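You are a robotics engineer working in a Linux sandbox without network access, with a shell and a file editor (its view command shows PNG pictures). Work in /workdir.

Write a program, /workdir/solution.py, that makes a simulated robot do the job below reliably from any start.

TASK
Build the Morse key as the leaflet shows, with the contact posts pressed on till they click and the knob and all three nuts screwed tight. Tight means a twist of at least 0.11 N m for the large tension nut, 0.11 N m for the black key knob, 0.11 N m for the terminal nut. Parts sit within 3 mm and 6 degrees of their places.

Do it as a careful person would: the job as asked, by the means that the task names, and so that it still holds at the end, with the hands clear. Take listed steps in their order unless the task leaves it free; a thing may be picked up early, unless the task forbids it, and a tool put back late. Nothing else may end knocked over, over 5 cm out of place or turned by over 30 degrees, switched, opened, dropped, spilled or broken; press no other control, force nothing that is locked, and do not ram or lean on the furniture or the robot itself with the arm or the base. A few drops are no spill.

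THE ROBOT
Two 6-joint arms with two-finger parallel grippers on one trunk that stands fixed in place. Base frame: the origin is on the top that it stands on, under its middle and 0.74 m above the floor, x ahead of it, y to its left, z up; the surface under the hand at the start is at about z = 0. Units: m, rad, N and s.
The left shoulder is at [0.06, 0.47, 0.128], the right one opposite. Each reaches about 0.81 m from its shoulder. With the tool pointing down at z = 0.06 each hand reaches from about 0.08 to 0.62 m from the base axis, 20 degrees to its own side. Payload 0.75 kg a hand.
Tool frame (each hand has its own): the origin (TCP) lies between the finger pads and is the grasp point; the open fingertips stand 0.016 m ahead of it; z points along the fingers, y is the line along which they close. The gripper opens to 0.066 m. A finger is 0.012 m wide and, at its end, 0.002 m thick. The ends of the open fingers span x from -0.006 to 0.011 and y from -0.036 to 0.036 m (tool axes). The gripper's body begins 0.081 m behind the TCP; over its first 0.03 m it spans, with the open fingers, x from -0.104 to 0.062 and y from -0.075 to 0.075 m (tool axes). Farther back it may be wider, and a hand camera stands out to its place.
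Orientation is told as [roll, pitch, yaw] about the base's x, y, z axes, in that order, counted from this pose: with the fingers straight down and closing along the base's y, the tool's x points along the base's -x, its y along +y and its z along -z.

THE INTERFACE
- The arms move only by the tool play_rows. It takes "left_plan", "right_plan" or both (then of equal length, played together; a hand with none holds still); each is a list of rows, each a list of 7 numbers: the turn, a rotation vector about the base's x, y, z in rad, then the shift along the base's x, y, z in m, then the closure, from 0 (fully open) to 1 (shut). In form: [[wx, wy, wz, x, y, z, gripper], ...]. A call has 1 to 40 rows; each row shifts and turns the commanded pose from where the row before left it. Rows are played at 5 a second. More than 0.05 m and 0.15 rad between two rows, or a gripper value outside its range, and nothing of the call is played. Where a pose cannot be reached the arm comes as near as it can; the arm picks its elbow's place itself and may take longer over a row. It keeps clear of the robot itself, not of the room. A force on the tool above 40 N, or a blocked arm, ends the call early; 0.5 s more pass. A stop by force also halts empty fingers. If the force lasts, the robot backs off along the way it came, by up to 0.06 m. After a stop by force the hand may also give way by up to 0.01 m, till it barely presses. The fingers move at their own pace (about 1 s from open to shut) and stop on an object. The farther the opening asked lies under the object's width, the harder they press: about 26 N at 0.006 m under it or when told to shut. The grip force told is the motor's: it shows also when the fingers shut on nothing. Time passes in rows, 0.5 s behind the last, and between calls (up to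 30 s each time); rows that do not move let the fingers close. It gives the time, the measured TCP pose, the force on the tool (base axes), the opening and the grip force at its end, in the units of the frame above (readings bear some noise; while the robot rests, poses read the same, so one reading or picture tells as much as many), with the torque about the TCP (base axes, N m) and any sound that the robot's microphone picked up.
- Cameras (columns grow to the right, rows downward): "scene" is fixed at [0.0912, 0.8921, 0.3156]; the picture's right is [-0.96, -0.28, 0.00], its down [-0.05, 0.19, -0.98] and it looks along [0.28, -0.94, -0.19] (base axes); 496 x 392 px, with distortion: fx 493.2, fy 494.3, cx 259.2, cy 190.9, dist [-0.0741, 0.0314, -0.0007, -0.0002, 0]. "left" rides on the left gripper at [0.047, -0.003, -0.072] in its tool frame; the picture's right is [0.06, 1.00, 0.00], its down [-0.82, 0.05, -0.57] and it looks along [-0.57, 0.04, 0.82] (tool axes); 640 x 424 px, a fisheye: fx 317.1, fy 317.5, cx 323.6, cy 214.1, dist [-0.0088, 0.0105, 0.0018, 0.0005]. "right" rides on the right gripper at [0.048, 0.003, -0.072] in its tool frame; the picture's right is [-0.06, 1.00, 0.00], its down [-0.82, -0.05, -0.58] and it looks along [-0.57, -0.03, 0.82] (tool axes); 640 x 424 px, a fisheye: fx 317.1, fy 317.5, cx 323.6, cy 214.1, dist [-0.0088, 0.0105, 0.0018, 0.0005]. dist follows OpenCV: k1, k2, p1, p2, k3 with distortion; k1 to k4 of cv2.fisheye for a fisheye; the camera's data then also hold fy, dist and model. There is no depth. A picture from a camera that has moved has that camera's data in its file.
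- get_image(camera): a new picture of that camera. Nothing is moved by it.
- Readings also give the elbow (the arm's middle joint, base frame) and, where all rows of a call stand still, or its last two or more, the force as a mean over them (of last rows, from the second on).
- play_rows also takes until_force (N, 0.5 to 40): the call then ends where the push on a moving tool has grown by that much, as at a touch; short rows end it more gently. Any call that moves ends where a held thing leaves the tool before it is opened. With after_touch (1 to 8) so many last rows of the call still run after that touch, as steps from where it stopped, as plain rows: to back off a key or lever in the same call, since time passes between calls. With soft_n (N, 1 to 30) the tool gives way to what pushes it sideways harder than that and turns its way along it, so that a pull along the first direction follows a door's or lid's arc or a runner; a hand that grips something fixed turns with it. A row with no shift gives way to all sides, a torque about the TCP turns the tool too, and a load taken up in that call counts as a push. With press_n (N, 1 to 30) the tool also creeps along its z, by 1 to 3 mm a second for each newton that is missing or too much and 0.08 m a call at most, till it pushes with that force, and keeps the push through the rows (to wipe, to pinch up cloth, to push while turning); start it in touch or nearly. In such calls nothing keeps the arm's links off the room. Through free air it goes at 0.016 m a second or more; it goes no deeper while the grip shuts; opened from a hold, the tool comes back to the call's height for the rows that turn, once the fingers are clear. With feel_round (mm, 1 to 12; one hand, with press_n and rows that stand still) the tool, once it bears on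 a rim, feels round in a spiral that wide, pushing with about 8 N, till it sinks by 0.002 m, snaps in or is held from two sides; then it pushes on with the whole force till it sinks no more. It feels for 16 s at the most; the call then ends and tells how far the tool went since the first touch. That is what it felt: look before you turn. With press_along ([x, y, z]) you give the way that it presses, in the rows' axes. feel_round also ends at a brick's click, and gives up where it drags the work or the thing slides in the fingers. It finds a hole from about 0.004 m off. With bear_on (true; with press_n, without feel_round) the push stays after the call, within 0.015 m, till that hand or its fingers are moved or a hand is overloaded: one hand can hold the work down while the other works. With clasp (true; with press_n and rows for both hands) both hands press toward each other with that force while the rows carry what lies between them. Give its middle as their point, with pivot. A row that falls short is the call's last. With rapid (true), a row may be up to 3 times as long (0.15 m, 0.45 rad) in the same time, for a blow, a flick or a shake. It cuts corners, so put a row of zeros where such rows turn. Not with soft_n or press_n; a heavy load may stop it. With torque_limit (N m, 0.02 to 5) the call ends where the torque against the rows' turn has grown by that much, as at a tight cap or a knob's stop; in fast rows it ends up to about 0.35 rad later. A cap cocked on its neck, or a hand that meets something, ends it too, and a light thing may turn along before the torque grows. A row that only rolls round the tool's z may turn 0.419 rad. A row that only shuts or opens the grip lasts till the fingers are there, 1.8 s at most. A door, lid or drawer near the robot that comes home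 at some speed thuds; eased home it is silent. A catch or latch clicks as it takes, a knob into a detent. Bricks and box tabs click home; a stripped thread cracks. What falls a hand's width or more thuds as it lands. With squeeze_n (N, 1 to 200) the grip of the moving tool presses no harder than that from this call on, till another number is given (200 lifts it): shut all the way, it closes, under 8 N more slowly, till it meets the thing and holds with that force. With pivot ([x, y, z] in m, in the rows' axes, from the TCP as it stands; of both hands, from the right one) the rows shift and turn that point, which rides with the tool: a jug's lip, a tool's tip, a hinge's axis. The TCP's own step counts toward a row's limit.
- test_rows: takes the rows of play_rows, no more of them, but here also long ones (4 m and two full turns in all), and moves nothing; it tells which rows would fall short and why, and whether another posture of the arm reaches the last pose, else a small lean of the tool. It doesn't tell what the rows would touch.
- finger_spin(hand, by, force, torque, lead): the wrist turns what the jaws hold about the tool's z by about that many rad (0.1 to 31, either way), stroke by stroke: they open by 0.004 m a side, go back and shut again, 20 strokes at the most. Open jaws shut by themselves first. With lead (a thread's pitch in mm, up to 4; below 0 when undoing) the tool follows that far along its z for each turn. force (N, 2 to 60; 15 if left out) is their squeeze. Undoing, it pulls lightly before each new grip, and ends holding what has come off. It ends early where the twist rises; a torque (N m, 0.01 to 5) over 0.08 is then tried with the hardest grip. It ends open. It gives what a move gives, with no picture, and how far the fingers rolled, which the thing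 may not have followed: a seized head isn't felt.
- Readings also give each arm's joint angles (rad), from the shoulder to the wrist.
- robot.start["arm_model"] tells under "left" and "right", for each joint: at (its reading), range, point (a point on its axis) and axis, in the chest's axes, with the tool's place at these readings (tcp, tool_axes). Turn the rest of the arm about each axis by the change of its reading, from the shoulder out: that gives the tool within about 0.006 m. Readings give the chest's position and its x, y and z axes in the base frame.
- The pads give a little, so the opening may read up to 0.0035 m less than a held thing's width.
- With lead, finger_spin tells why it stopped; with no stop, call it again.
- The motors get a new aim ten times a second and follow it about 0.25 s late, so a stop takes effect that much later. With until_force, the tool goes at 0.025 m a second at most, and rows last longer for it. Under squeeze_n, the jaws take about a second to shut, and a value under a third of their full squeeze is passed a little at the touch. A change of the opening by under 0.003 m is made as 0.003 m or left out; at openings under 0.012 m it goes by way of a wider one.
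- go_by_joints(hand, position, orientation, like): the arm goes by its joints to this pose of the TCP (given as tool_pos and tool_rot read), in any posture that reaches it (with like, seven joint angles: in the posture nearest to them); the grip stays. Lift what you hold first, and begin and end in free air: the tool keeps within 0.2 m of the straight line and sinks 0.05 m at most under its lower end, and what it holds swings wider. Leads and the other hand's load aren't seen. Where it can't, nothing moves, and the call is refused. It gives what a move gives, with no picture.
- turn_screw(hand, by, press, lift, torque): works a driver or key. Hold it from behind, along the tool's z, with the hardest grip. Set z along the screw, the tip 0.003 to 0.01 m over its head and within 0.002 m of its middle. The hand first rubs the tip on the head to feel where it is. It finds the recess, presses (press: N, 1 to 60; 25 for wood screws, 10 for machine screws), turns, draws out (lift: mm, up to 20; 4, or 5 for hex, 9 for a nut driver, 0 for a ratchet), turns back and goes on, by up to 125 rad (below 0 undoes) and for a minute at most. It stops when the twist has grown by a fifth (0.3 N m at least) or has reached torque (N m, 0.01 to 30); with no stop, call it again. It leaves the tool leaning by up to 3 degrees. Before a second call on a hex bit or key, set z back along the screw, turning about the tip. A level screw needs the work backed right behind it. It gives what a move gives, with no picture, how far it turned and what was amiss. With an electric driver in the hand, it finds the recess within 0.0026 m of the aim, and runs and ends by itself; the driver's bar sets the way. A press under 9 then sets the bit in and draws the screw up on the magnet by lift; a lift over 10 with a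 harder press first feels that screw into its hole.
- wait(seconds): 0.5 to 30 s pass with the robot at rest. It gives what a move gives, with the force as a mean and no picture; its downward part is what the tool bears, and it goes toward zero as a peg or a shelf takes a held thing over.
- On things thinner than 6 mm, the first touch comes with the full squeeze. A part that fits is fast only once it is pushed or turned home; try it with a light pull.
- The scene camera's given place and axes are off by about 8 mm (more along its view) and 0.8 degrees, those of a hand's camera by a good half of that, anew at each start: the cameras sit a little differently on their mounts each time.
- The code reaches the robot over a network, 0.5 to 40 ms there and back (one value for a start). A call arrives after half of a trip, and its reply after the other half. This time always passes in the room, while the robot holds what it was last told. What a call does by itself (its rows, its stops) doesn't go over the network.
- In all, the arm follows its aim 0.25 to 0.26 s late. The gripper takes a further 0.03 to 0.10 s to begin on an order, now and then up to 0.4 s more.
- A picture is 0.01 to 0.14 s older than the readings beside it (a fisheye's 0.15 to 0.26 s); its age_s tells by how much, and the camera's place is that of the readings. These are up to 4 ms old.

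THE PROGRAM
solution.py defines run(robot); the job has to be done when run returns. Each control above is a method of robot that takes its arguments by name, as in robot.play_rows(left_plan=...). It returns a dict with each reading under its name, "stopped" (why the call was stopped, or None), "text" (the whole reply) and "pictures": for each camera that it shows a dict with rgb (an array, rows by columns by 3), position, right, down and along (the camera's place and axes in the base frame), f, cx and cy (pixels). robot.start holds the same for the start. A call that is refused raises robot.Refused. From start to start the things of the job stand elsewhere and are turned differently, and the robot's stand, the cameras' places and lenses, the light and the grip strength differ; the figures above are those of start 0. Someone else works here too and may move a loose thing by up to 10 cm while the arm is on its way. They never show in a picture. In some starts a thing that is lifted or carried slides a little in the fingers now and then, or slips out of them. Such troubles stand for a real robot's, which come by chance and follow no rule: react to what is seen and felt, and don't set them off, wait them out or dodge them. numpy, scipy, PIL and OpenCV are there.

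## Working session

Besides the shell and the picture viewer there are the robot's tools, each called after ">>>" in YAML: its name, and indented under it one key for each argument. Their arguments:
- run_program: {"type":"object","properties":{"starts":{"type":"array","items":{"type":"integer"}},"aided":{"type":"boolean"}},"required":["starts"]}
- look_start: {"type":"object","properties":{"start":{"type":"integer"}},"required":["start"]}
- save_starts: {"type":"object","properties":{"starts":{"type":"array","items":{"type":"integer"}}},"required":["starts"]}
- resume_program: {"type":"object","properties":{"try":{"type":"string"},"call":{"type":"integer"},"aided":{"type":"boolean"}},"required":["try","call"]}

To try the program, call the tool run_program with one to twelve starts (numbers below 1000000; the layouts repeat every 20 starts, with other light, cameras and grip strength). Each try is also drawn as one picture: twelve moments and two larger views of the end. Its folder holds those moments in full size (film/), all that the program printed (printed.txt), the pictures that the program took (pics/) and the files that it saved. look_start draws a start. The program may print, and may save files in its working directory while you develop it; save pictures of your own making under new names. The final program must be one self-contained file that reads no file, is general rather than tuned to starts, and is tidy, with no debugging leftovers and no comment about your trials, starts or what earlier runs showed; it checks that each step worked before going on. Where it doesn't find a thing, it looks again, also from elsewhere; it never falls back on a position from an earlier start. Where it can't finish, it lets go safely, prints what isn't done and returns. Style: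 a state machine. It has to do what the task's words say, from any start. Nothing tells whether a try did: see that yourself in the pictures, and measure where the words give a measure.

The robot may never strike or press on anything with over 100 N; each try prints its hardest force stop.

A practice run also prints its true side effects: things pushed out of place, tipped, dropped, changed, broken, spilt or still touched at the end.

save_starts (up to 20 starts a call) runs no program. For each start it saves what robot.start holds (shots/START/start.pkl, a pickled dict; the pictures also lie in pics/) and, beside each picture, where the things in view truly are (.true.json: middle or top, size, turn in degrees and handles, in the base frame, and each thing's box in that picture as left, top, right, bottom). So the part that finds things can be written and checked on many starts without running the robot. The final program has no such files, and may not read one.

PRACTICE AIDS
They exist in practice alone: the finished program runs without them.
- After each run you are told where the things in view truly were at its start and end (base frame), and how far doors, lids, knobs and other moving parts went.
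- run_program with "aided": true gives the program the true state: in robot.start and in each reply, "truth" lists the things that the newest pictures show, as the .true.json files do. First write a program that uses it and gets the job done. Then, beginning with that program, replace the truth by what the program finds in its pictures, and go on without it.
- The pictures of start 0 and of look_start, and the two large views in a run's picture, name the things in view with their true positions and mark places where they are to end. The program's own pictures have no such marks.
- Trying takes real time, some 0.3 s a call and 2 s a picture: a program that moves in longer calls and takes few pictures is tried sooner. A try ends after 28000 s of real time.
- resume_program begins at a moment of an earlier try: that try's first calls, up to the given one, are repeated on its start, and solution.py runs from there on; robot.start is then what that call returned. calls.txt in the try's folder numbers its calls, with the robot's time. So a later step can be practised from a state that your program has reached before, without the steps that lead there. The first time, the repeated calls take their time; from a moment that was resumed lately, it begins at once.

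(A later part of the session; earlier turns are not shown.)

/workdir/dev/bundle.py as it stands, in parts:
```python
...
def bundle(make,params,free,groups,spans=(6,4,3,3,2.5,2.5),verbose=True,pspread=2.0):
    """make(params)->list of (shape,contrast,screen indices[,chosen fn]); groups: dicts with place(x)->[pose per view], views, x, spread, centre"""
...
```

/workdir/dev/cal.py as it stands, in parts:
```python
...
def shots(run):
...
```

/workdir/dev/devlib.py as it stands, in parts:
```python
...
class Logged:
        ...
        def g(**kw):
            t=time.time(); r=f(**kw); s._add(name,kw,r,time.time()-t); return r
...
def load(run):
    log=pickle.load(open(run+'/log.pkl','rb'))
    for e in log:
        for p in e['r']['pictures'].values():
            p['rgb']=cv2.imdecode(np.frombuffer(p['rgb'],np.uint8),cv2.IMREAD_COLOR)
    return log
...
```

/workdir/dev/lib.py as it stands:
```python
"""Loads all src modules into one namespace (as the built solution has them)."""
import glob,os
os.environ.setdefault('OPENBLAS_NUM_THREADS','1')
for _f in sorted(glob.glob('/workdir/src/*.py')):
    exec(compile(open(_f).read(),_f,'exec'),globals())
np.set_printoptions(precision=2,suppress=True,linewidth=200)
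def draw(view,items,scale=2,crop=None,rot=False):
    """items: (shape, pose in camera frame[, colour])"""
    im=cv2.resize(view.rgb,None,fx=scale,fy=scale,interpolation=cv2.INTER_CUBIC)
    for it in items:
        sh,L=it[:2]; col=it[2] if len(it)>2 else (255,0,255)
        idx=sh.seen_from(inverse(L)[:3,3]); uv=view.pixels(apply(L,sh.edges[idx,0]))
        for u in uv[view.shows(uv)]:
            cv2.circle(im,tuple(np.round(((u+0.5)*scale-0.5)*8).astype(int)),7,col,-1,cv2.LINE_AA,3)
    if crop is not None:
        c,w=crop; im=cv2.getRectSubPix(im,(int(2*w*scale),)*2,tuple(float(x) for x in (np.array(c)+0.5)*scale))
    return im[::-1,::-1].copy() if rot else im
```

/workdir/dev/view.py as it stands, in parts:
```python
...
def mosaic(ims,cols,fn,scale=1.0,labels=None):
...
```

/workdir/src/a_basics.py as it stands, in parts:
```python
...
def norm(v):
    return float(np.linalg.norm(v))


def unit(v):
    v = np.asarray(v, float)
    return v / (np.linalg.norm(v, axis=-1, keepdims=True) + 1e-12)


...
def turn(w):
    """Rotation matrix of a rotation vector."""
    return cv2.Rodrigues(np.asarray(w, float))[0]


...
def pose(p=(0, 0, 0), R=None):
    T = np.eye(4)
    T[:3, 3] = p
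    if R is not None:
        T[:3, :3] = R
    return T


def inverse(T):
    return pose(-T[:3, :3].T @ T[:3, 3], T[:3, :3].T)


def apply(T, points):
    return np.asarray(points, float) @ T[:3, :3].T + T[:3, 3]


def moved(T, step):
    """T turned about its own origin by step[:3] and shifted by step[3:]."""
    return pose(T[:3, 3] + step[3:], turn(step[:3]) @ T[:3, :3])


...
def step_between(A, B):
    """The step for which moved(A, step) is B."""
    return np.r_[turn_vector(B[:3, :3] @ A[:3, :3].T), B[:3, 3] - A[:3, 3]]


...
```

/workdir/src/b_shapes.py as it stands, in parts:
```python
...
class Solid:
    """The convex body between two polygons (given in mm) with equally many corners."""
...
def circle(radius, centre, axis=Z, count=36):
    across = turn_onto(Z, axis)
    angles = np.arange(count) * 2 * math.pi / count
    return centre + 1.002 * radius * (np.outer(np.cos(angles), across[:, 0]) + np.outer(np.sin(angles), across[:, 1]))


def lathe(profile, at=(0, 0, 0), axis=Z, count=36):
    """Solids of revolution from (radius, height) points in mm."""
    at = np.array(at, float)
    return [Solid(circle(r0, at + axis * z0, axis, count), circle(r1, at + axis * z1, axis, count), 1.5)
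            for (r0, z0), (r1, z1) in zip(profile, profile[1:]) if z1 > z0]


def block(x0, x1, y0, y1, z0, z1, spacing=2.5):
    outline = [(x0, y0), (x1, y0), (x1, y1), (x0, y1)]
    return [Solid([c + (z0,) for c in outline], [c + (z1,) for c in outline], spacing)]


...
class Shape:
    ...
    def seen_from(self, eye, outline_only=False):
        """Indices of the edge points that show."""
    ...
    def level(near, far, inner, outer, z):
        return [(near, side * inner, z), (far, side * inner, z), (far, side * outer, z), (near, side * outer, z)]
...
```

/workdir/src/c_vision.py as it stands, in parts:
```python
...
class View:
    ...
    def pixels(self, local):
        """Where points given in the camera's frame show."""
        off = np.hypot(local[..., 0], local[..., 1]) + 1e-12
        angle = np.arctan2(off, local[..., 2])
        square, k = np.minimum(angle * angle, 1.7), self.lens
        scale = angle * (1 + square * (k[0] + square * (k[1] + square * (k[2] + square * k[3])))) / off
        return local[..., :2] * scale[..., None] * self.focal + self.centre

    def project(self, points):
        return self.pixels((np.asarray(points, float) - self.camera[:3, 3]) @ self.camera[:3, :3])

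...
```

View /workdir/tmp/m0.png

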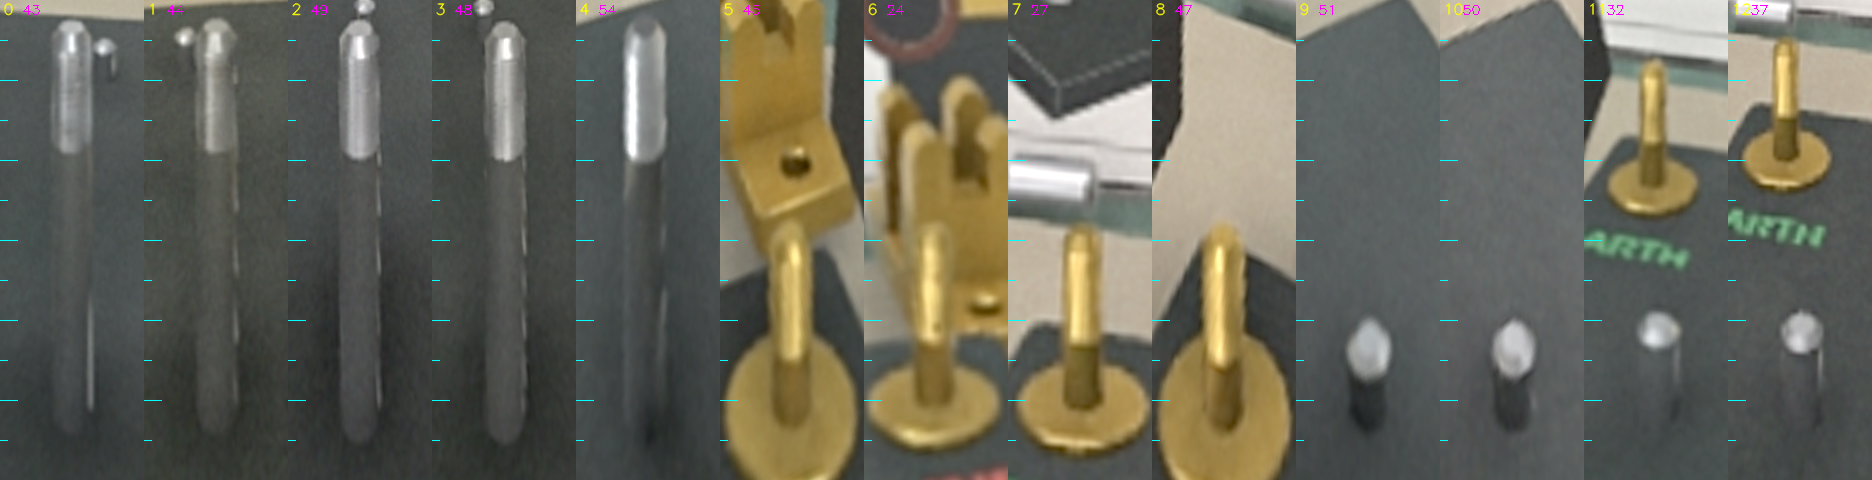

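```bash
cd /workdir; cat > tmp/j.py <<'EOF'
import sys; sys.path.insert(0,'/workdir/dev')
from cal import *; from view import *; from bundle import *
V=pickle.load(open('tmp/baseviews.pkl','rb'))
G=[dict(views=[e['view']],x=np.zeros(6),spread=np.array([3*DEG]*3+[8*MM]*3),place=lambda x,e=e:[inverse(moved(inverse(e['L']),x))]) for e in V]
def brighter_inside(slope,level): return -slope.mean(-1)/(2.0+0.06*level.mean(-1))
def rect(a,b,z): return [(-a,-b,z),(a,-b,z),(a,b,z),(-a,b,z)]
def mk(p):
    h=p['h']; b=p['b']
    base=Shape([Solid(rect(p['ax'],p['ay'],10),rect(p['ax'],p['ay'],h-b),3.07),Solid(rect(p['ax'],p['ay'],h-b),rect(p['ax']-b,p['ay']-b,h),3.07)])
    so=[]
    for s in(-1,1):
        so+=lathe([(p['rd'],h),(p['rd'],h+p['hd'])],(p['tx'],s*p['ty'],0))
        so+=lathe([(p['rs'],h+p['t0']),(p['rs'],h+p['t1']-2),(p['rt'],h+p['t1'])],(p['tx'],s*p['ty'],0),count=18)
    for at in((p['fx'],0),(p['bx'],0),(p['cx'],p['cy']),(p['cx'],-p['cy'])):
        so+=lathe([(p['rs'],h+(p['p1'] if at[1]==0 else p['p2'])-2),(p['rt'],h+(p['p1'] if at[1]==0 else p['p2']))],at+(0,),count=18)
    so+=lathe([(p['rs'],p['r0']),(p['rs'],p['r1']-2),(p['rt'],p['r1'])],(p['rx'],0,0),count=18)
    return [(Shape(block(-p['ox'],p['ox'],-300,300,0,10,6.1)),greener_outside,[1]),(base,darker_inside,[2]),(Shape(so),brighter_inside,[])]
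p=dict(ox=140,ax=77.3,ay=51.3,h=28,b=.3,rd=8.2,hd=1.5,tx=59.4,ty=38.6,rs=2.5,rt=1.3,t0=10,t1=22.5,fx=-41.8,bx=50,cx=14.8,cy=23.4,p1=10.5,p2=11,r0=63,r1=76.5,rx=-13.4)
fr=[k for k in p if k not in('ox','b')]
p=bundle(mk,p,fr,G,spans=(4,3,3,2.5,2.5,2.5))
p=bundle(mk,p,fr,G,spans=(2.5,)*5)
pickle.dump(p,open('tmp/basep.pkl','wb'))
S=mk(p)
mosaic([draw(g['views'][0],[(s[0],g['place'](g['x'])[0]) for s in S],2.2,(g['views'][0].pixels(apply(g['place'](g['x'])[0],(0.01,0,.03))),200)) [:600] for g in G[3:60:29]],2,'tmp/m0.png')
EOF
time python tmp/j.py
```

```text
ax=77.65(0.04) ay=51.53(0.03) h=27.69(0.07) rd=7.66(0.02) hd=2.52(0.06) tx=58.82(0.03) ty=38.23(0.02) rs=2.39(0.01) rt=1.19(0.03) t0=10.67(0.06) t1=23.51(0.05) fx=-42.21(0.04) bx=50.53(0.04) cx=14.22(0.03) cy=23.16(0.02) p1=9.17(0.05) p2=12.15(0.05) r0=61.98(0.09) r1=76.21(0.07) rx=-13.94(0.03) support 0.699
ax=77.66(0.04) ay=51.53(0.03) h=27.69(0.07) rd=7.66(0.02) hd=2.52(0.06) tx=58.82(0.03) ty=38.23(0.02) rs=2.40(0.01) rt=1.16(0.03) t0=10.67(0.06) t1=23.52(0.05) fx=-42.22(0.04) bx=50.54(0.04) cx=14.22(0.03) cy=23.16(0.02) p1=9.16(0.05) p2=12.15(0.05) r0=61.98(0.09) r1=76.23(0.07) rx=-13.94(0.03) support 0.700
real	0m5.142s
user	0m5.063s
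sys	0m0.068s
```

```bash
cd /workdir; cat >> tmp/j.py <<'EOF'
print('--')
p.update(ax=78,ay=52,b=.8,h=27.2)
fr=[k for k in p if k not in('ax','ay','ox')]
p=bundle(mk,p,fr,G,spans=(3,)*3+(2.5,)*6)
fr=[k for k in p if k not in('ax','ay','r1')]
p.update(r1=75.3)
p=bundle(mk,p,fr,G,spans=(3,)*3+(2.5,)*8)
EOF
time python tmp/j.py | tail -2
```

```text
h=29.10(0.06) b=2.60(0.06) rd=7.94(0.02) hd=0.75(0.08) tx=58.56(0.03) ty=38.24(0.01) rs=2.40(0.01) rt=1.10(0.03) t0=9.40(0.07) t1=22.32(0.06) fx=-42.37(0.03) bx=50.55(0.04) cx=14.12(0.03) cy=23.22(0.02) p1=7.50(0.07) p2=10.52(0.07) r0=61.66(0.07) r1=76.00(0.05) rx=-14.09(0.02) support 0.704
ox=139.19(0.03) h=28.53(0.06) b=2.69(0.06) rd=7.94(0.02) hd=0.71(0.08) tx=58.52(0.03) ty=38.22(0.01) rs=2.40(0.01) rt=1.10(0.03) t0=9.37(0.07) t1=22.28(0.06) fx=-42.34(0.03) bx=50.52(0.04) cx=14.12(0.03) cy=23.22(0.02) p1=7.44(0.07) p2=10.46(0.06) r0=60.97(0.06) rx=-14.06(0.02) support 0.707
real	0m13.939s
user	0m13.860s
sys	0m0.072s
```

```bash
cd /workdir
cat > tmp/k.py <<'EOF'
import sys; sys.path.insert(0,'/workdir/dev')
from cal import *; from view import *
reg={(s['run'],s['i'],s['h']):s for s in pickle.load(open('tmp/reg.pkl','rb'))}
import collections
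D=collections.defaultdict(list)
for run in [f'runs/005_start{s}' for s in(3,2,12,18,4,8)]:
    S,st=shots(run)
    for s in S:
        if '[' not in s['tag']: continue
        name=s['tag'].split('[')[0]; c=np.array(eval('['+s['tag'].split('[')[1]))
        T=[t for t in s['truth'] if t['name']==name and norm(np.array(t['centre'])-c)<.004]
        if not T: continue
        r=reg[(run,s['i'],s['h'])]; v=s['view']; v.camera=moved(s['told_tool'],r['x'])@s['mount']
        D[name].append(dict(view=v,t=T[0],run=run,tag=s['tag'],kit=s['kit']))
pickle.dump(dict(D),open('tmp/parts.pkl','wb'))
print({k:len(v) for k,v in D.items()})
EOF
python tmp/k.py
cat >> dev/lib.py <<'EOF'
def look_at(view,c,half,n,up=Z,T=None):
    """pinhole crop centred on world point c; half-width in m at that point"""
    T=view.camera if T is None else T
    d=unit(c-T[:3,3]); r=unit(np.cross(d,up+1e-3*T[:3,1])); dn=np.cross(d,r)
    u,w=np.meshgrid(np.linspace(-half,half,n),np.linspace(-half,half,n))
    pts=c+u[...,None]*r+w[...,None]*dn
    im=cv2.remap(view.rgb,view.pixels(apply(inverse(T),pts)).astype(np.float32),None,cv2.INTER_CUBIC)
    def proj(P):
        q=P-T[:3,3]; s=norm(c-T[:3,3])/(q@d)
        return np.stack([q@r*s,q@dn*s],-1)/half*(n-1)/2+(n-1)/2
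    return im,proj
def bright(im): return np.clip((im/255.)**.8*290,0,255).astype(np.uint8)
EOF
cat > tmp/l.py <<'EOF'
import sys; sys.path.insert(0,'/workdir/dev')
from lib import *; from view import *; import pickle
D=pickle.load(open('tmp/parts.pkl','rb'))
ims=[];lab=[]
for name,half in(('contact post',.017),('terminal nut',.016),('large tension nut',.018),('black key knob',.024),('coil spring',.016)):
    L=D[name]
    el=lambda e:unit(e['view'].camera[:3,3]-e['t']['centre'])[2]
    odd=[e for e in L if e['t']['tilt']>20]; up=sorted([e for e in L if e['t']['tilt']<20],key=el)
    sel=(odd[::max(1,len(odd)//9)] if name=='contact post' else odd[:6]+up)[:9]
    for e in sel: ims.append(bright(look_at(e['view'],np.array(e['t']['centre']),half,200)[0])); lab.append('%d %s'%(e['t']['tilt'],e['run'][14:]))
mosaic(ims,9,'tmp/m0.png',labels=lab)
EOF
python tmp/l.py
```

```text
{'brass bearing cradle': 15, 'coil spring': 16, 'brass key lever': 18, 'brown finger plate': 18, 'red collar': 18, 'contact post': 36, 'large tension nut': 18, 'black key knob': 18, 'terminal nut': 36, 'morse key base': 18, 'white bush': 18, 'green collar': 18}
```

View /workdir/tmp/m0.png

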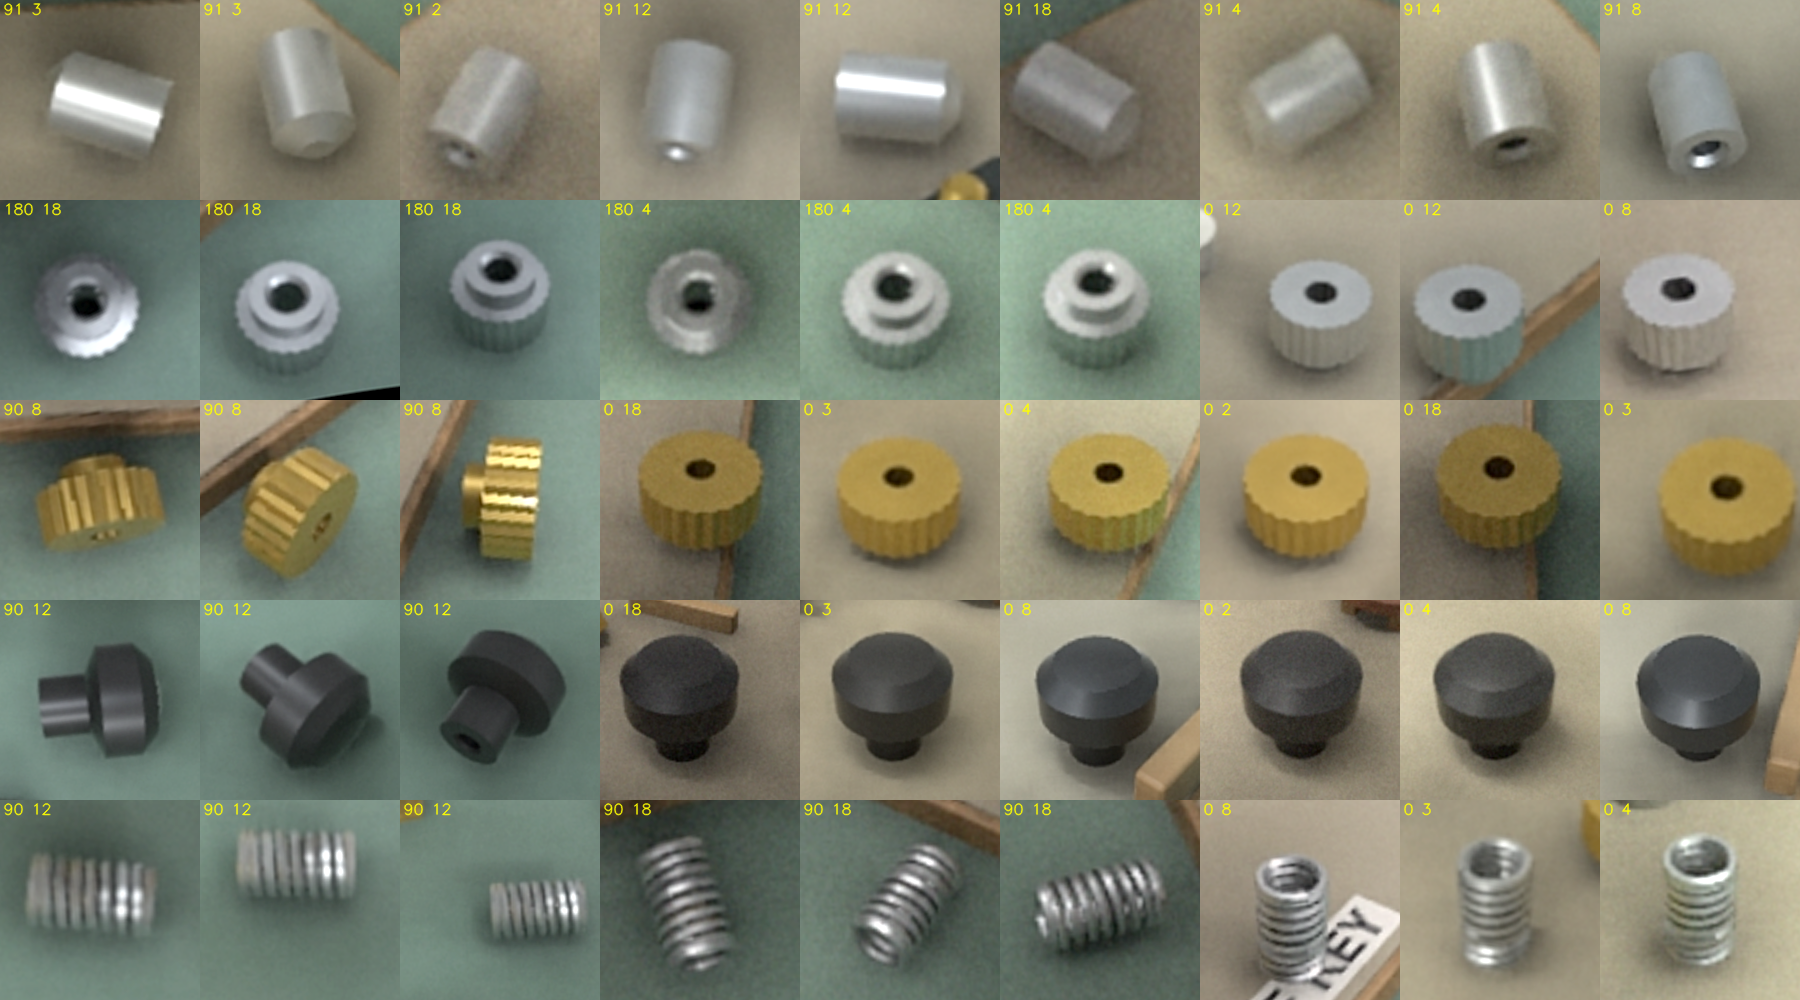

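```bash
cd /workdir; cat > tmp/l.py <<'EOF'
import sys; sys.path.insert(0,'/workdir/dev')
from lib import *; from view import *; import pickle
D=pickle.load(open('tmp/parts.pkl','rb'))
el=lambda e:unit(e['view'].camera[:3,3]-e['t']['centre'])[2]
f=lambda e,half,n:bright(look_at(e['view'],np.array(e['t']['centre']),half,n)[0])
C=sorted(D['brass bearing cradle'],key=el); P=sorted(D['brown finger plate'],key=el)
r1=np.hstack([f(e,.037,300) for e in (C[0],C[1],C[3],C[-1],P[0],P[-1])])
L=D['brass key lever']
def lev(e):
    t=e['t']; R=turn(Z*t['yaw']*DEG); c=np.array(t['centre']); v=e['view']; d=unit(c-v.camera[:3,3]); a=R[:,1]; b=unit(np.cross(d,a)); 
    if b[2]<0: b=-b
    u,w=np.meshgrid(np.linspace(-.08,.08,900),np.linspace(.022,-.022,247))
    im=bright(cv2.remap(v.rgb,v.project(c+u[...,None]*a+w[...,None]*b).astype(np.float32),None,cv2.INTER_CUBIC))
    for k in range(-70,71,10): im[:6,int((k+80)/160*900)]=(0,255,255)
    cv2.putText(im,f"{e['run'][14:]} tilt {t['tilt']} {t['foot_top_z']} el {math.degrees(math.asin(-d[2])):.0f} along {d@a:.2f}",(4,22),0,.5,(255,0,255)); return im,abs(d@a)
Q=sorted([lev(e) for e in L],key=lambda q:q[1])[:6]
mosaic([np.vstack([r1]+[np.hstack([Q[i][0],Q[i+1][0]]) for i in(0,2,4)])],1,'tmp/m0.png')
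EOF
python tmp/l.py
```

```text
(no output)
```

View /workdir/tmp/m0.png

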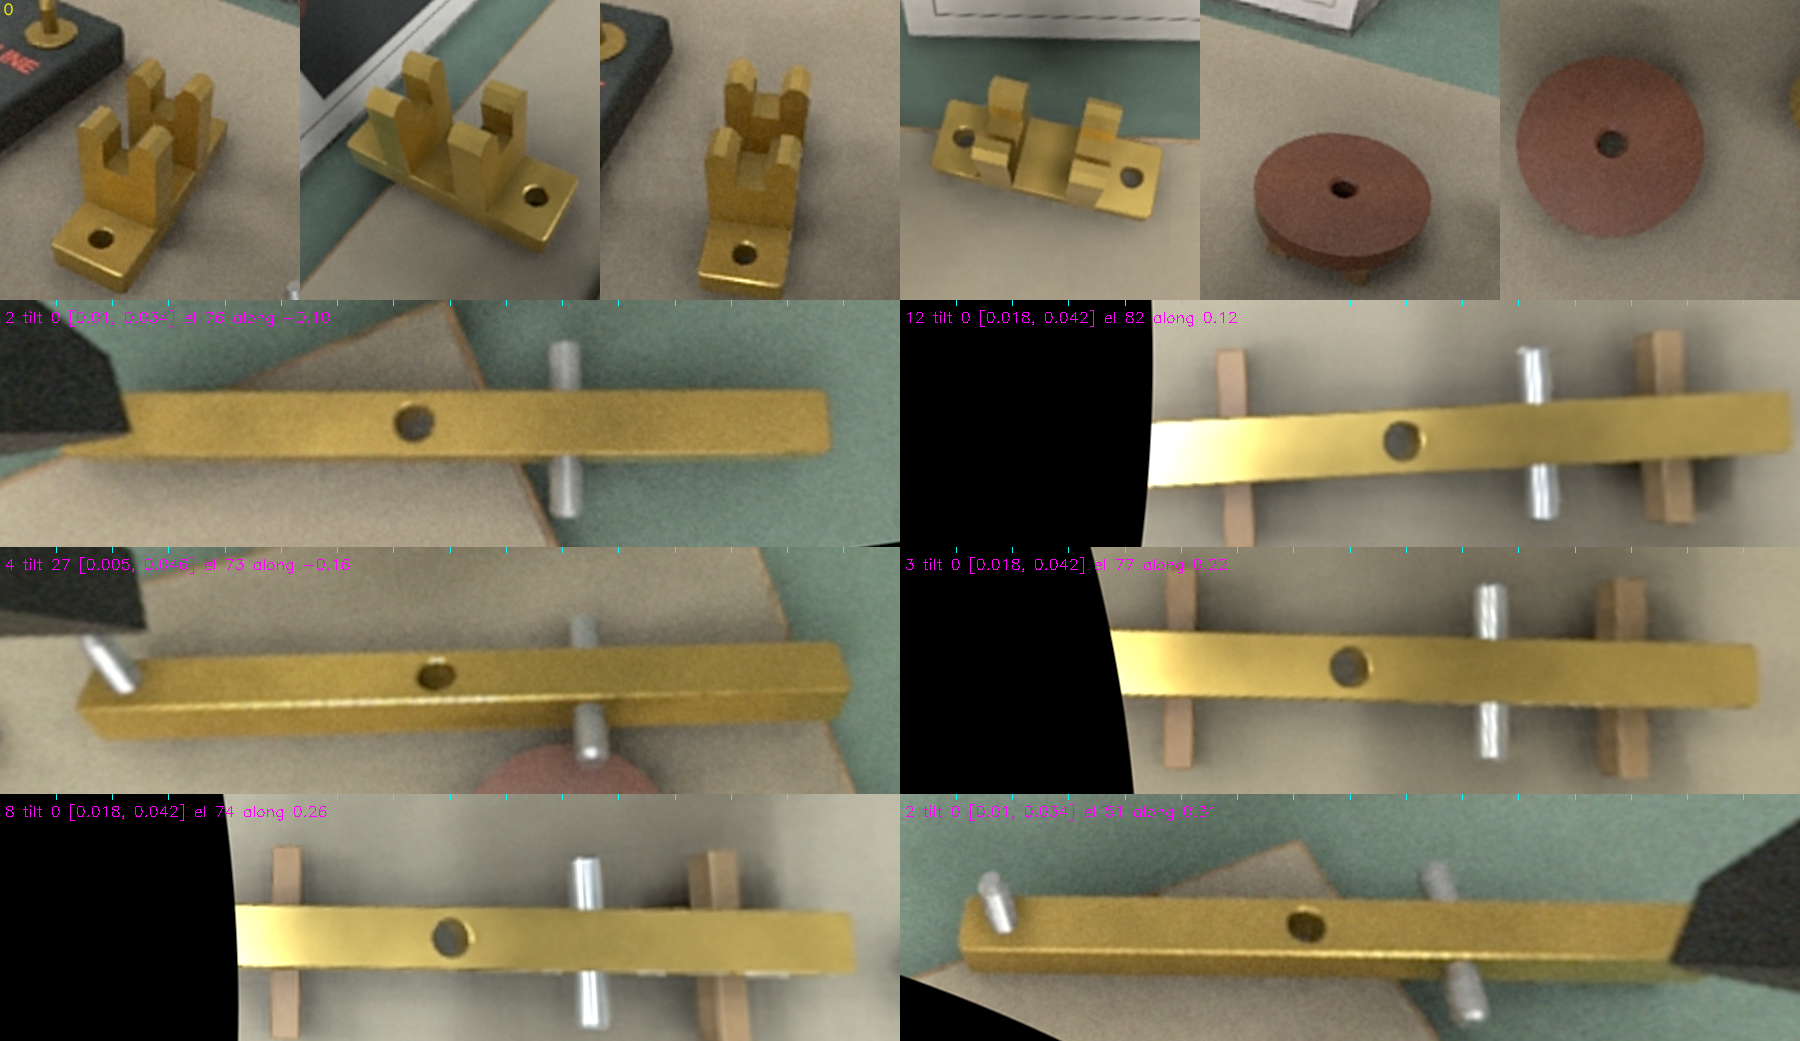

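```bash
cd /workdir; cat > tmp/m.py <<'EOF'
import sys; sys.path.insert(0,'/workdir/dev')
from lib import *; from view import *; from bundle import *; import pickle
D=pickle.load(open('tmp/parts.pkl','rb'))
def groups(name,T0,keep=lambda e:e['t']['tilt']<3):
    G=[]
    for e in D[name]:
        if not keep(e): continue
        T=T0(e['t']); G.append(dict(views=[e['view']],x=np.zeros(6),spread=np.array([2*DEG]*3+[2.5*MM]*3),place=lambda x,T=T,e=e:[inverse(e['view'].camera)@moved(T,x)],e=e))
    return G
def show(G,S,half,n=6,size=300):
    out=[]
    for g in G[::max(1,len(G)//n)][:n]:
        v=g['views'][0]; L=g['place'](g['x'])[0]; T=v.camera@L
        im,pr=look_at(v,apply(T,S.corners.mean(0)),half,size); im=bright(im)
        for u in pr(apply(T,S.edges[S.seen_from(inverse(L)[:3,3]),0])): cv2.circle(im,tuple(np.round(u*8).astype(int)),7,(255,0,255),-1,cv2.LINE_AA,3)
        out.append(im)
    return out
ims=[]
def cradle(p):
    so=block(-10,10,-30,30,0,p['f'])
    for s in(-1,1):
        y0,y1=sorted((s*p['y0'],s*p['y1']))
        so+=block(-p['w'],p['w'],y0,y1,p['f'],p['s'],2.6)
        for t in(-1,1):
            x0,x1=sorted((t*p['g'],t*p['w'])); a,b=sorted((t*p['g2'],t*p['w2']))
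            so+=block(x0,x1,y0,y1,p['s'],p['k'],2.6)
            so+=[Solid([(x0,y0,p['k']),(x1,y0,p['k']),(x1,y1,p['k']),(x0,y1,p['k'])],[(a,y0,33),(b,y0,33),(b,y1,33),(a,y1,33)],2.6)]
    return [(Shape(so,[rim(p['r'],(0,s*p['hy'],p['f'])) for s in(-1,1)]),any_contrast,[])]
G=groups('brass bearing cradle',lambda t:pose(np.r_[t['centre'][:2],t['foot_top_z'][0]],turn(Z*(t['yaw']-90)*DEG)))
p=dict(f=6,y0=7.5,y1=15.5,w=10,s=21,g=3.3,g2=6,w2=8.5,k=30,r=3,hy=23.2)
bundle(cradle,p,[],G,(12,10,8,6,6)); p=bundle(cradle,p,list(p),G,(6,5,4,4,3,3,3,2.5,2.5,2.5)); ims+=show(G,cradle(p)[0][0],.037)
def lever(p):
    so=block(-70,70,-p['w'],p['w'],0,p['h'],3.1)+lathe([(2.4,p['h']),(2.4,22),(1.2,24)],(p['sx'],0,0),count=18)+lathe([(p['ar'],-17),(p['ar'],17)],(p['ax'],0,p['az']),Y,18)
    return [(Shape(so,[rim(p['r'],(p['hx'],0,p['h']))]),any_contrast,[])]
G=groups('brass key lever',lambda t:pose(np.r_[t['centre'][:2],t['foot_top_z'][0]],turn(Z*(t['yaw']+90)*DEG)))
p=dict(w=6,h=10,sx=-63,ar=2.5,ax=22,az=5,r=3.7,hx=-6)
bundle(lever,p,[],G,(12,10,8,6,6)); p=bundle(lever,p,list(p),G,(6,5,4,4,3,3,3,2.5,2.5,2.5)); ims+=show(G,lever(p)[0][0],.075,3,600)
up=lambda t:pose(np.r_[t['centre'][:2],t['foot_top_z'][0]])
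def fit(name,prof,p,free,half):
    G=groups(name,up); mk=lambda p:[(Shape(lathe(prof(p)),[rim(p['r'],(0,0,prof(p)[-1][1]))] if 'r' in p else []),any_contrast,[])]
    bundle(mk,p,[],G,(12,10,8,6,6),False); print(name,end=' '); p=bundle(mk,p,free,G,(5,4,4,3,3,3,2.5,2.5,2.5)); return show(G,mk(p)[0][0],half,2,150)
r=[]
r+=fit('black key knob',lambda p:[(p['a'],0),(p['a'],p['z1']),(13.5,p['z2']),(13.5,p['z3']),(p['b'],p['z4']),(1,28.5)],dict(a=7,z1=11.5,z2=15.5,z3=24,b=10,z4=27),['a','z2','z3','b','z4'],.024)
r+=fit('terminal nut',lambda p:[(5.7,0),(5.7,p['z']),(8.2,p['z']),(8.2,13)],dict(z=4,r=2.5),['z','r'],.016)
r+=fit('large tension nut',lambda p:[(5.7,0),(5.7,p['z']),(10.7,p['z']),(10.7,13)],dict(z=4,r=2.5),['z','r'],.018)
r+=fit('red collar',lambda p:[(7.5,0),(7.5,p['z'])],dict(z=10,r=3.5),['z','r'],.014)
r+=fit('white bush',lambda p:[(8,0),(8,p['z'])],dict(z=8,r=3.5),['z','r'],.014)
r+=fit('brown finger plate',lambda p:[(20,0),(20,p['z'])],dict(z=4.4,r=3),['z','r'],.026)
mosaic([np.vstack([np.hstack(ims[:6]),np.hstack(ims[6:])[150:450],np.hstack(r)])],1,'tmp/m0.png')
EOF
time python tmp/m.py
```

```text
 support 0.493
f=7.04(0.08) y0=7.09(0.02) y1=15.06(0.03) w=10.09(0.02) s=22.22(0.07) g=3.29(0.02) g2=5.47(0.04) w2=8.15(0.04) k=30.75(0.06) r=2.88(0.03) hy=23.28(0.05) support 0.598
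 support 0.577
w=5.90(0.02) h=9.60(0.07) sx=-62.32(0.12) ar=1.88(0.03) ax=21.48(0.17) az=5.05(0.13) r=3.49(0.05) hx=-6.55(0.18) support 0.645
black key knob a=7.16(0.08) z2=13.55(0.16) z3=22.19(0.17) b=9.72(0.02) z4=26.16(0.17) support 0.590
terminal nut z=4.09(0.07) r=2.58(0.03) support 0.640
large tension nut z=4.14(0.11) r=2.58(0.03) support 0.734
red collar z=9.64(0.11) r=2.85(0.03) support 0.767
white bush z=7.53(0.11) r=2.81(0.03) support 0.633
brown finger plate z=4.31(0.08) r=2.82(0.04) support 0.430
real	0m3.537s
user	0m3.318s
sys	0m0.216s
```

View /workdir/tmp/m0.png

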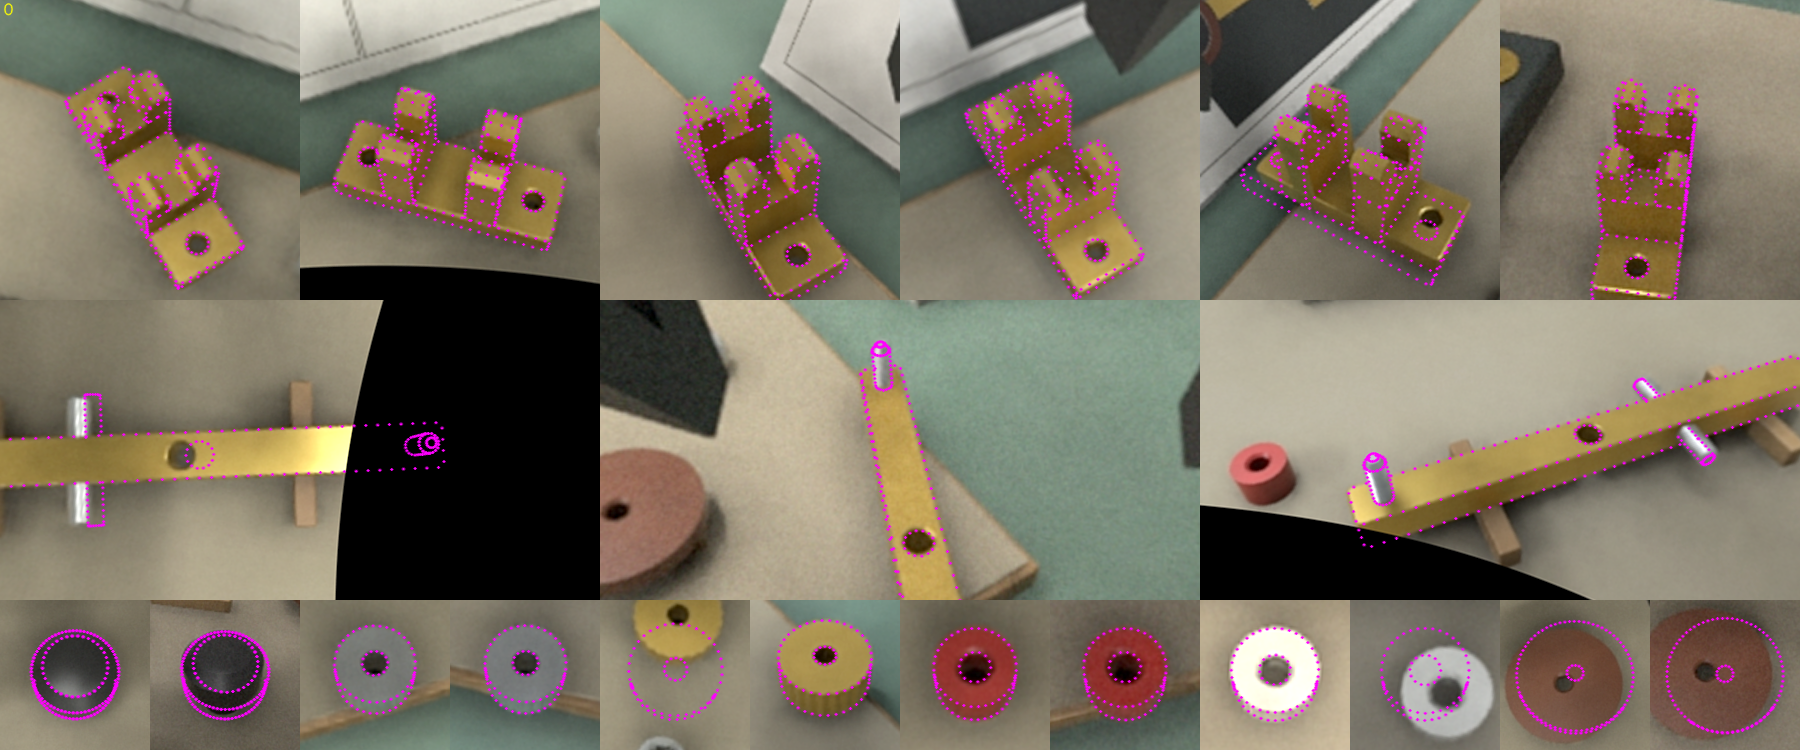

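```bash
cd /workdir
python -c "
import pickle,numpy as np
for s in(1,18):
  d=pickle.load(open(f'shots/{s}/start.pkl','rb')); 
  for h in('left','right'): print(h,d['arm_model'][h]); print(d[h+'_tool_pos'],d[h+'_tool_rot'],d[h+'_joint angles'])
  print(d['chest position'],d['chest axes'])
"
```

```text
left {'at': [0.96656, 0.67073, 0.0, 0.56741, -0.00035, 1.92004, 0.96587], 'range': [[-3.05433, 3.05433], [-1.81514, 1.22173], [0.0, 0.0], [0.03491, 3.10669], [-3.05433, 3.05433], [-1.8326, 2.19911], [-3.05433, 3.05433]], 'point': [[0.06, 0.47, -0.048], [0.06, 0.47, 0.0], [0.06, 0.47, 0.0], [0.1924, 0.2781, 0.198], [0.2998, 0.1226, 0.2633], [0.3535, 0.0448, 0.296], [0.3525, 0.0462, 0.1913]], 'axis': [[0.0, 0.0, -1.0], [0.823, 0.5681, 0.0], [0.0, 0.0, 0.0], [0.823, 0.5681, 0.0], [-0.5369, 0.7779, -0.3265], [0.8229, 0.5681, 0.0003], [0.0092, -0.0138, 0.9999]], 'slides': [False, False, False, False, False, False, False], 'tcp': [0.3517, 0.0475, 0.0963], 'tool_axes': [[-1.0, -0.0002, 0.0084], [-0.0001, 0.9999, 0.0138], [-0.0084, 0.0138, -0.9999]]}
[0.3518, 0.0473, 0.2244] [0.014, 0.009, 0.0] [0.967, 0.67, 0.0, 0.567, 0.0, 1.92, 0.965]
right {'at': [0.66043, -0.0569, 0.0, 1.45473, 0.00035, 1.7558, 0.65991], 'range': [[-3.05433, 3.05433], [-1.81514, 1.22173], [0.0, 0.0], [0.03491, 3.10669], [-3.05433, 3.05433], [-1.8326, 2.19911], [-3.05433, 3.05433]], 'point': [[0.06, -0.47, -0.048], [0.06, -0.47, 0.0], [0.06, -0.47, 0.0], [0.0935, -0.444, 0.3029], [0.2491, -0.3231, 0.3373], [0.3268, -0.2627, 0.3546], [0.3258, -0.2634, 0.2498]], 'axis': [[0.0, 0.0, 1.0], [-0.6135, 0.7897, 0.0], [0.0, 0.0, 0.0], [-0.6135, 0.7897, 0.0], [0.7779, 0.6044, 0.1721], [-0.6136, 0.7897, 0.0003], [-0.0098, -0.0072, -0.9999]], 'slides': [False, False, False, False, False, False, False], 'tcp': [0.325, -0.2641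, 0.1548], 'tool_axes': [[-1.0, 0.0001, 0.009], [0.0001, 1.0, -0.0072], [-0.009, -0.0072, -0.9999]]}
[0.325, -0.2641, 0.2828] [-0.007, 0.009, 0.0] [0.66, -0.058, 0.0, 1.456, 0.0, 1.756, 0.66]
[0.0001, -0.0001, 0.128] [[1.0, 0.0, 0.0], [0.0, 1.0, 0.0], [0.0, 0.0, 1.0]]
left {'at': [0.00175, -0.06772, 0.0, 1.72875, -0.00192, 1.49121, 0.00209], 'range': [[-3.05433, 3.05433], [-1.81514, 1.22173], [0.0, 0.0], [0.03491, 3.10669], [-3.05433, 3.05433], [-1.8326, 2.19911], [-3.05433, 3.05433]], 'point': [[0.06, 0.47, -0.048], [0.06, 0.47, 0.0], [0.06, 0.47, 0.0], [0.0991, 0.4699, 0.3034], [0.2983, 0.4696, 0.2853], [0.3979, 0.4694, 0.2763], [0.3968, 0.4696, 0.1716]], 'axis': [[0.0, 0.0, -1.0], [0.0017, 1.0, 0.0], [0.0, 0.0, 0.0], [0.0017, 1.0, 0.0], [-0.9959, 0.0017, 0.0901], [0.0019, 1.0, 0.0019], [0.0107, -0.0019, 0.9999]], 'slides': [False, False, False, False, False, False, False], 'tcp': [0.3958, 0.4698, 0.0766], 'tool_axes': [[-1.0, -0.0011, 0.0099], [-0.0011, 1.0, 0.0019], [-0.0099, 0.0019, -0.9999]]}
[0.3957, 0.47, 0.2045] [0.002, 0.01, 0.002] [0.002, -0.068, 0.0, 1.73, -0.002, 1.491, 0.002]
right {'at': [0.31678, -0.2234, 0.0, 1.40237, -0.00175, 1.97135, 0.31276], 'range': [[-3.05433, 3.05433], [-1.81514, 1.22173], [0.0, 0.0], [0.03491, 3.10669], [-3.05433, 3.05433], [-1.8326, 2.19911], [-3.05433, 3.05433]], 'point': [[0.06, -0.47, -0.048], [0.06, -0.47, 0.0], [0.06, -0.47, 0.0], [0.052, -0.4726, 0.3058], [0.2277, -0.415, 0.3821], [0.3155, -0.3863, 0.4203], [0.3147, -0.3867, 0.3156]], 'axis': [[0.0, 0.0, 1.0], [-0.3115, 0.9502, 0.0], [0.0, 0.0, 0.0], [-0.3115, 0.9502, 0.0], [0.8782, 0.2879, 0.3818], [-0.3108, 0.9505, -0.0017], [-0.0077, -0.0043, -1.0]], 'slides': [False, False, False, False, False, False, False], 'tcp': [0.314, -0.3871, 0.2206], 'tool_axes': [[-1.0, -0.0025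, 0.007], [-0.0026, 1.0, -0.0043], [-0.007, -0.0043, -1.0]]}
[0.3143, -0.3869, 0.3487] [-0.003, 0.007, 0.003] [0.316, -0.223, 0.0, 1.403, -0.002, 1.97, 0.312]
[-0.0, 0.0, 0.128] [[1.0, 0.0004, 0.0], [-0.0004, 1.0, 0.0], [0.0, 0.0, 1.0]]
```

```bash
cd /workdir; cat > dev/kin0.py <<'EOF'
from lib import *
C0=np.array([[0,0,1],[0,1,0],[-1,0,0.]])
def chain(h,q7):
    s=1 if h=='right' else -1; q=np.array(q7)[[0,1,3,4,5,6]]*(s,1,1,s,1,s)
    p=np.array([.06,-s*.47,.128]); R=turn(Z*q[0]); P=[p,p]; A=[Z,R[:,1]]
    R=R@turn(Y*q[1]); p=p+R@(0.05955,0,.3); P.append(p); A.append(R[:,1])
    R=R@turn(Y*(q[2]-math.pi/2)); p=p+R@(.3,0,0); P+=[p,p,p]; A.append(R[:,0])
    R=R@turn(X*q[3]); A.append(R[:,1]); R=R@turn(Y*q[4]); A.append(R[:,0]); R=R@turn(X*q[5])
    T=pose(p+R[:,0]*.1997,R@C0); P=np.array(P);A=np.array(A)
    J=np.vstack([A.T,np.cross(A,T[:3,3]-P).T])
    ms=[((P[1]+P[2])/2*.6+P[2]*.4,.8,1),(P[2]*.4+P[3]*.6,.75,2),(P[3]+.095*T[:3,2],.8,4)]
    tau=np.array([sum(A[j]@np.cross(c-P[j],-Z*9.81*m) for c,m,k in ms if k>=j) for j in range(6)])
    return T,J,tau,P,q
EOF
cat > tmp/n.py <<'EOF'
import sys; sys.path.insert(0,'/workdir/dev')
from kin0 import *; import pickle,collections
R=pickle.load(open('tmp/reg.pkl','rb')); U=np.r_[[1/DEG]*3,[1000]*3]
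e=np.array([step_between(chain(s['h'],s['q'])[0],s['tool']) for s in R]); print('fk',e.mean(0)*U,e.std(0)*U)
e=np.array([step_between(s['told_tool'],s['tool']) for s in R]); print('told',e.mean(0)*U,e.std(0)*U)
G=collections.defaultdict(list)
for s in R:
    sd=np.sqrt(np.diag(s['cov']))*U
    if sd.max()<1.0 and np.concatenate(s['sup']).mean()>.55: G[(s['run'],s['h'])].append(s)
def feats(s,kind):
    T,J,tau,P,q=chain(s['h'],s['q']); Rt=T[:3,:3]; B=np.zeros((6,6)); B[:3,:3]=Rt;B[3:,3:]=Rt
    F=[];S=[]
    if 'j' in kind: F.append(J);S+=[3*DEG]*6
    if 'g' in kind: F.append((J*tau)[:,1:5]);S+=[.01,.02,.05,.05]
    if 's' in kind: F.append(J*(q-[.5,0.3,1.2,0,1.6,.5]));S+=[.03]*6
    if 'm' in kind: F.append(B);S+=[.3*DEG]*3+[.5*MM]*3
    if 'M' in kind: F.append(B);S+=[4*DEG]*3+[8*MM]*3
    if 'w' in kind: F.append(np.eye(6));S+=[4*DEG]*3+[8*MM]*3
    if 't' in kind: F.append(np.eye(6)[:,3:]);S+=[8*MM]*3
    return np.hstack(F),np.array(S)
for kind in('j','w','M','wM','jm','jmt','jM','jgm','jgmt','jsm','jgM','jgsMw'):
    rs=[]
    for k,L in G.items():
        if len(L)<12: continue
        F=[feats(s,kind)[0] for s in L]; S=feats(L[0],kind)[1]; W=[np.linalg.inv(s['cov']+np.diag((np.array([.15]*3+[.4]*3)/U)**2)) for s in L]; w=np.ones(len(L))
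        for it in range(6):
            H=np.diag(1/S**2)+sum(a*f.T@m@f for a,f,m in zip(w,F,W)); th=np.linalg.solve(H,sum(a*f.T@m@s['x'] for a,f,m,s in zip(w,F,W,L)))
            r=[s['x']-f@th for s,f in zip(L,F)]; c=np.array([a@m@a for a,m in zip(r,W)]); w=1/(1+c/20)
        rs+=r
        if kind in('jgm','jM'): print('   ',k,len(L),th[:6]/DEG,th[6:]*(100 if kind=='jgm' else U),np.median(c).round(1))
    print(kind,np.median(np.abs(rs),0)*U*1.48)
EOF
python tmp/n.py
```

```text
fk [ 0.   -0.03 -0.01  0.07  0.    0.  ] [0.07 0.06 0.07 0.28 0.26 0.31]
told [ 0.01 -0.   -0.02 -0.01  0.    0.07] [0.07 0.05 0.08 0.3  0.29 0.19]
j [0.28 0.37 0.17 1.29 1.33 0.94]
w [0.46 0.46 0.36 1.64 2.12 1.54]
M [0.53 0.71 0.3  2.16 2.4  1.53]
wM [0.3  0.41 0.32 1.06 1.74 1.42]
jm [0.25 0.32 0.18 1.07 1.14 0.77]
jmt [0.22 0.32 0.16 0.7  1.06 0.57]
    ('runs/004_start1', 'right') 18 [ 0.57  0.12  0.32 -1.29 -0.8  -0.52] [-0.02 -0.4  -0.93  1.15  0.07 -0.92] 7.4
    ('runs/004_start12', 'left') 19 [-0.72 -1.02  1.45  0.21 -2.47  0.18] [ 0.27 -0.25  0.31  0.84  0.8   0.17] 8.4
    ('runs/004_start16', 'right') 18 [ 0.82  0.1   0.05 -1.67 -0.32 -1.73] [-0.12 -0.11 -3.07  0.96 -0.4  -0.7 ] 11.4
    ('runs/004_start8', 'left') 18 [ 0.82  0.22 -0.72 -0.77  2.11 -0.57] [ 0.3  -0.09 -1.02  0.46  0.03 -1.4 ] 11.0
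    ('runs/005_start3', 'right') 20 [-0.08 -1.2   1.49  2.75 -2.99  1.18] [ 0.28  0.03  2.1   1.93 -1.46 -1.71] 47.6
    ('runs/005_start12', 'left') 19 [-0.81 -0.88  1.04  0.24 -2.15  0.19] [ 0.3  -0.24  0.33  0.78  1.34 -0.41] 34.8
    ('runs/005_start18', 'right') 19 [ 0.97 -0.69  0.21 -1.   -1.32 -0.3 ] [ 0.04 -0.05 -0.53  1.18  0.6   1.63] 43.2
    ('runs/005_start4', 'right') 17 [-0.44 -0.21  0.21  1.47  0.   -0.35] [-0.06 -0.05 -0.62  0.19 -0.7  -0.64] 7.8
    ('runs/005_start8', 'left') 12 [ 0.97 -0.71 -0.12 -1.06  2.39 -0.43] [ 0.87 -0.16 -0.76 -0.33 -0.13  3.42] 40.3
jM [0.27 0.33 0.17 1.08 1.16 0.76]
    ('runs/004_start1', 'right') 18 [ 0.59 -0.22  2.04 -1.32 -0.74 -1.41] [ 0.08 -0.86 -0.17  0.5  -0.03 -0.6  -0.02  0.11  0.   -0.05] 7.9
    ('runs/004_start12', 'left') 19 [-0.73 -1.7   0.47  0.22 -2.42  0.47] [ 0.13  0.49  2.39 -0.83  0.54 -0.46  0.01  0.05  0.04  0.07] 7.6
    ('runs/004_start16', 'right') 18 [ 0.81  0.1   0.74 -1.66 -0.14 -4.76] [-0.   -0.4   1.19  0.35 -0.25 -0.22 -0.08  0.08 -0.03  0.  ] 10.1
    ('runs/004_start8', 'left') 18 [ 0.86  0.91 -0.64 -0.82  2.35 -1.51] [-0.15 -0.13  1.32 -0.55  0.56 -0.24 -0.03  0.05 -0.01 -0.04] 13.5
    ('runs/005_start3', 'right') 20 [-0.23 -2.2   1.38  2.73 -2.81  3.12] [ 0.15  0.26  2.53 -0.61  0.33  0.27  0.05  0.1  -0.01  0.04] 40.2
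    ('runs/005_start12', 'left') 19 [-0.75 -1.4   0.77  0.43 -2.06  0.52] [ 0.09  0.23  2.09 -1.78  0.69 -0.2   0.01  0.07  0.01  0.01] 24.4
    ('runs/005_start18', 'right') 19 [ 0.97 -0.83 -0.74 -1.12 -1.26 -0.73] [ 0.05  0.55  1.33 -1.06 -0.12  0.02 -0.01  0.07  0.08  0.1 ] 29.7
    ('runs/005_start4', 'right') 17 [-0.43 -0.19 -0.19  1.54 -0.04 -1.02] [-0.03  0.22  1.48  1.05  0.04 -0.23 -0.02 -0.02 -0.08 -0.01] 7.2
    ('runs/005_start8', 'left') 12 [ 0.93  0.27 -0.89 -1.12  2.38 -1.16] [-0.13  0.25  2.37 -0.05  1.31 -0.79 -0.02 -0.07  0.03  0.06] 36.0
jgm [0.26 0.35 0.13 1.   1.07 0.65]
jgmt [0.22 0.34 0.15 0.75 1.09 0.62]
jsm [0.27 0.33 0.18 0.84 0.99 0.56]
jgM [0.26 0.36 0.12 0.92 1.12 0.64]
jgsMw [0.22 0.27 0.17 0.61 0.84 0.52]
```

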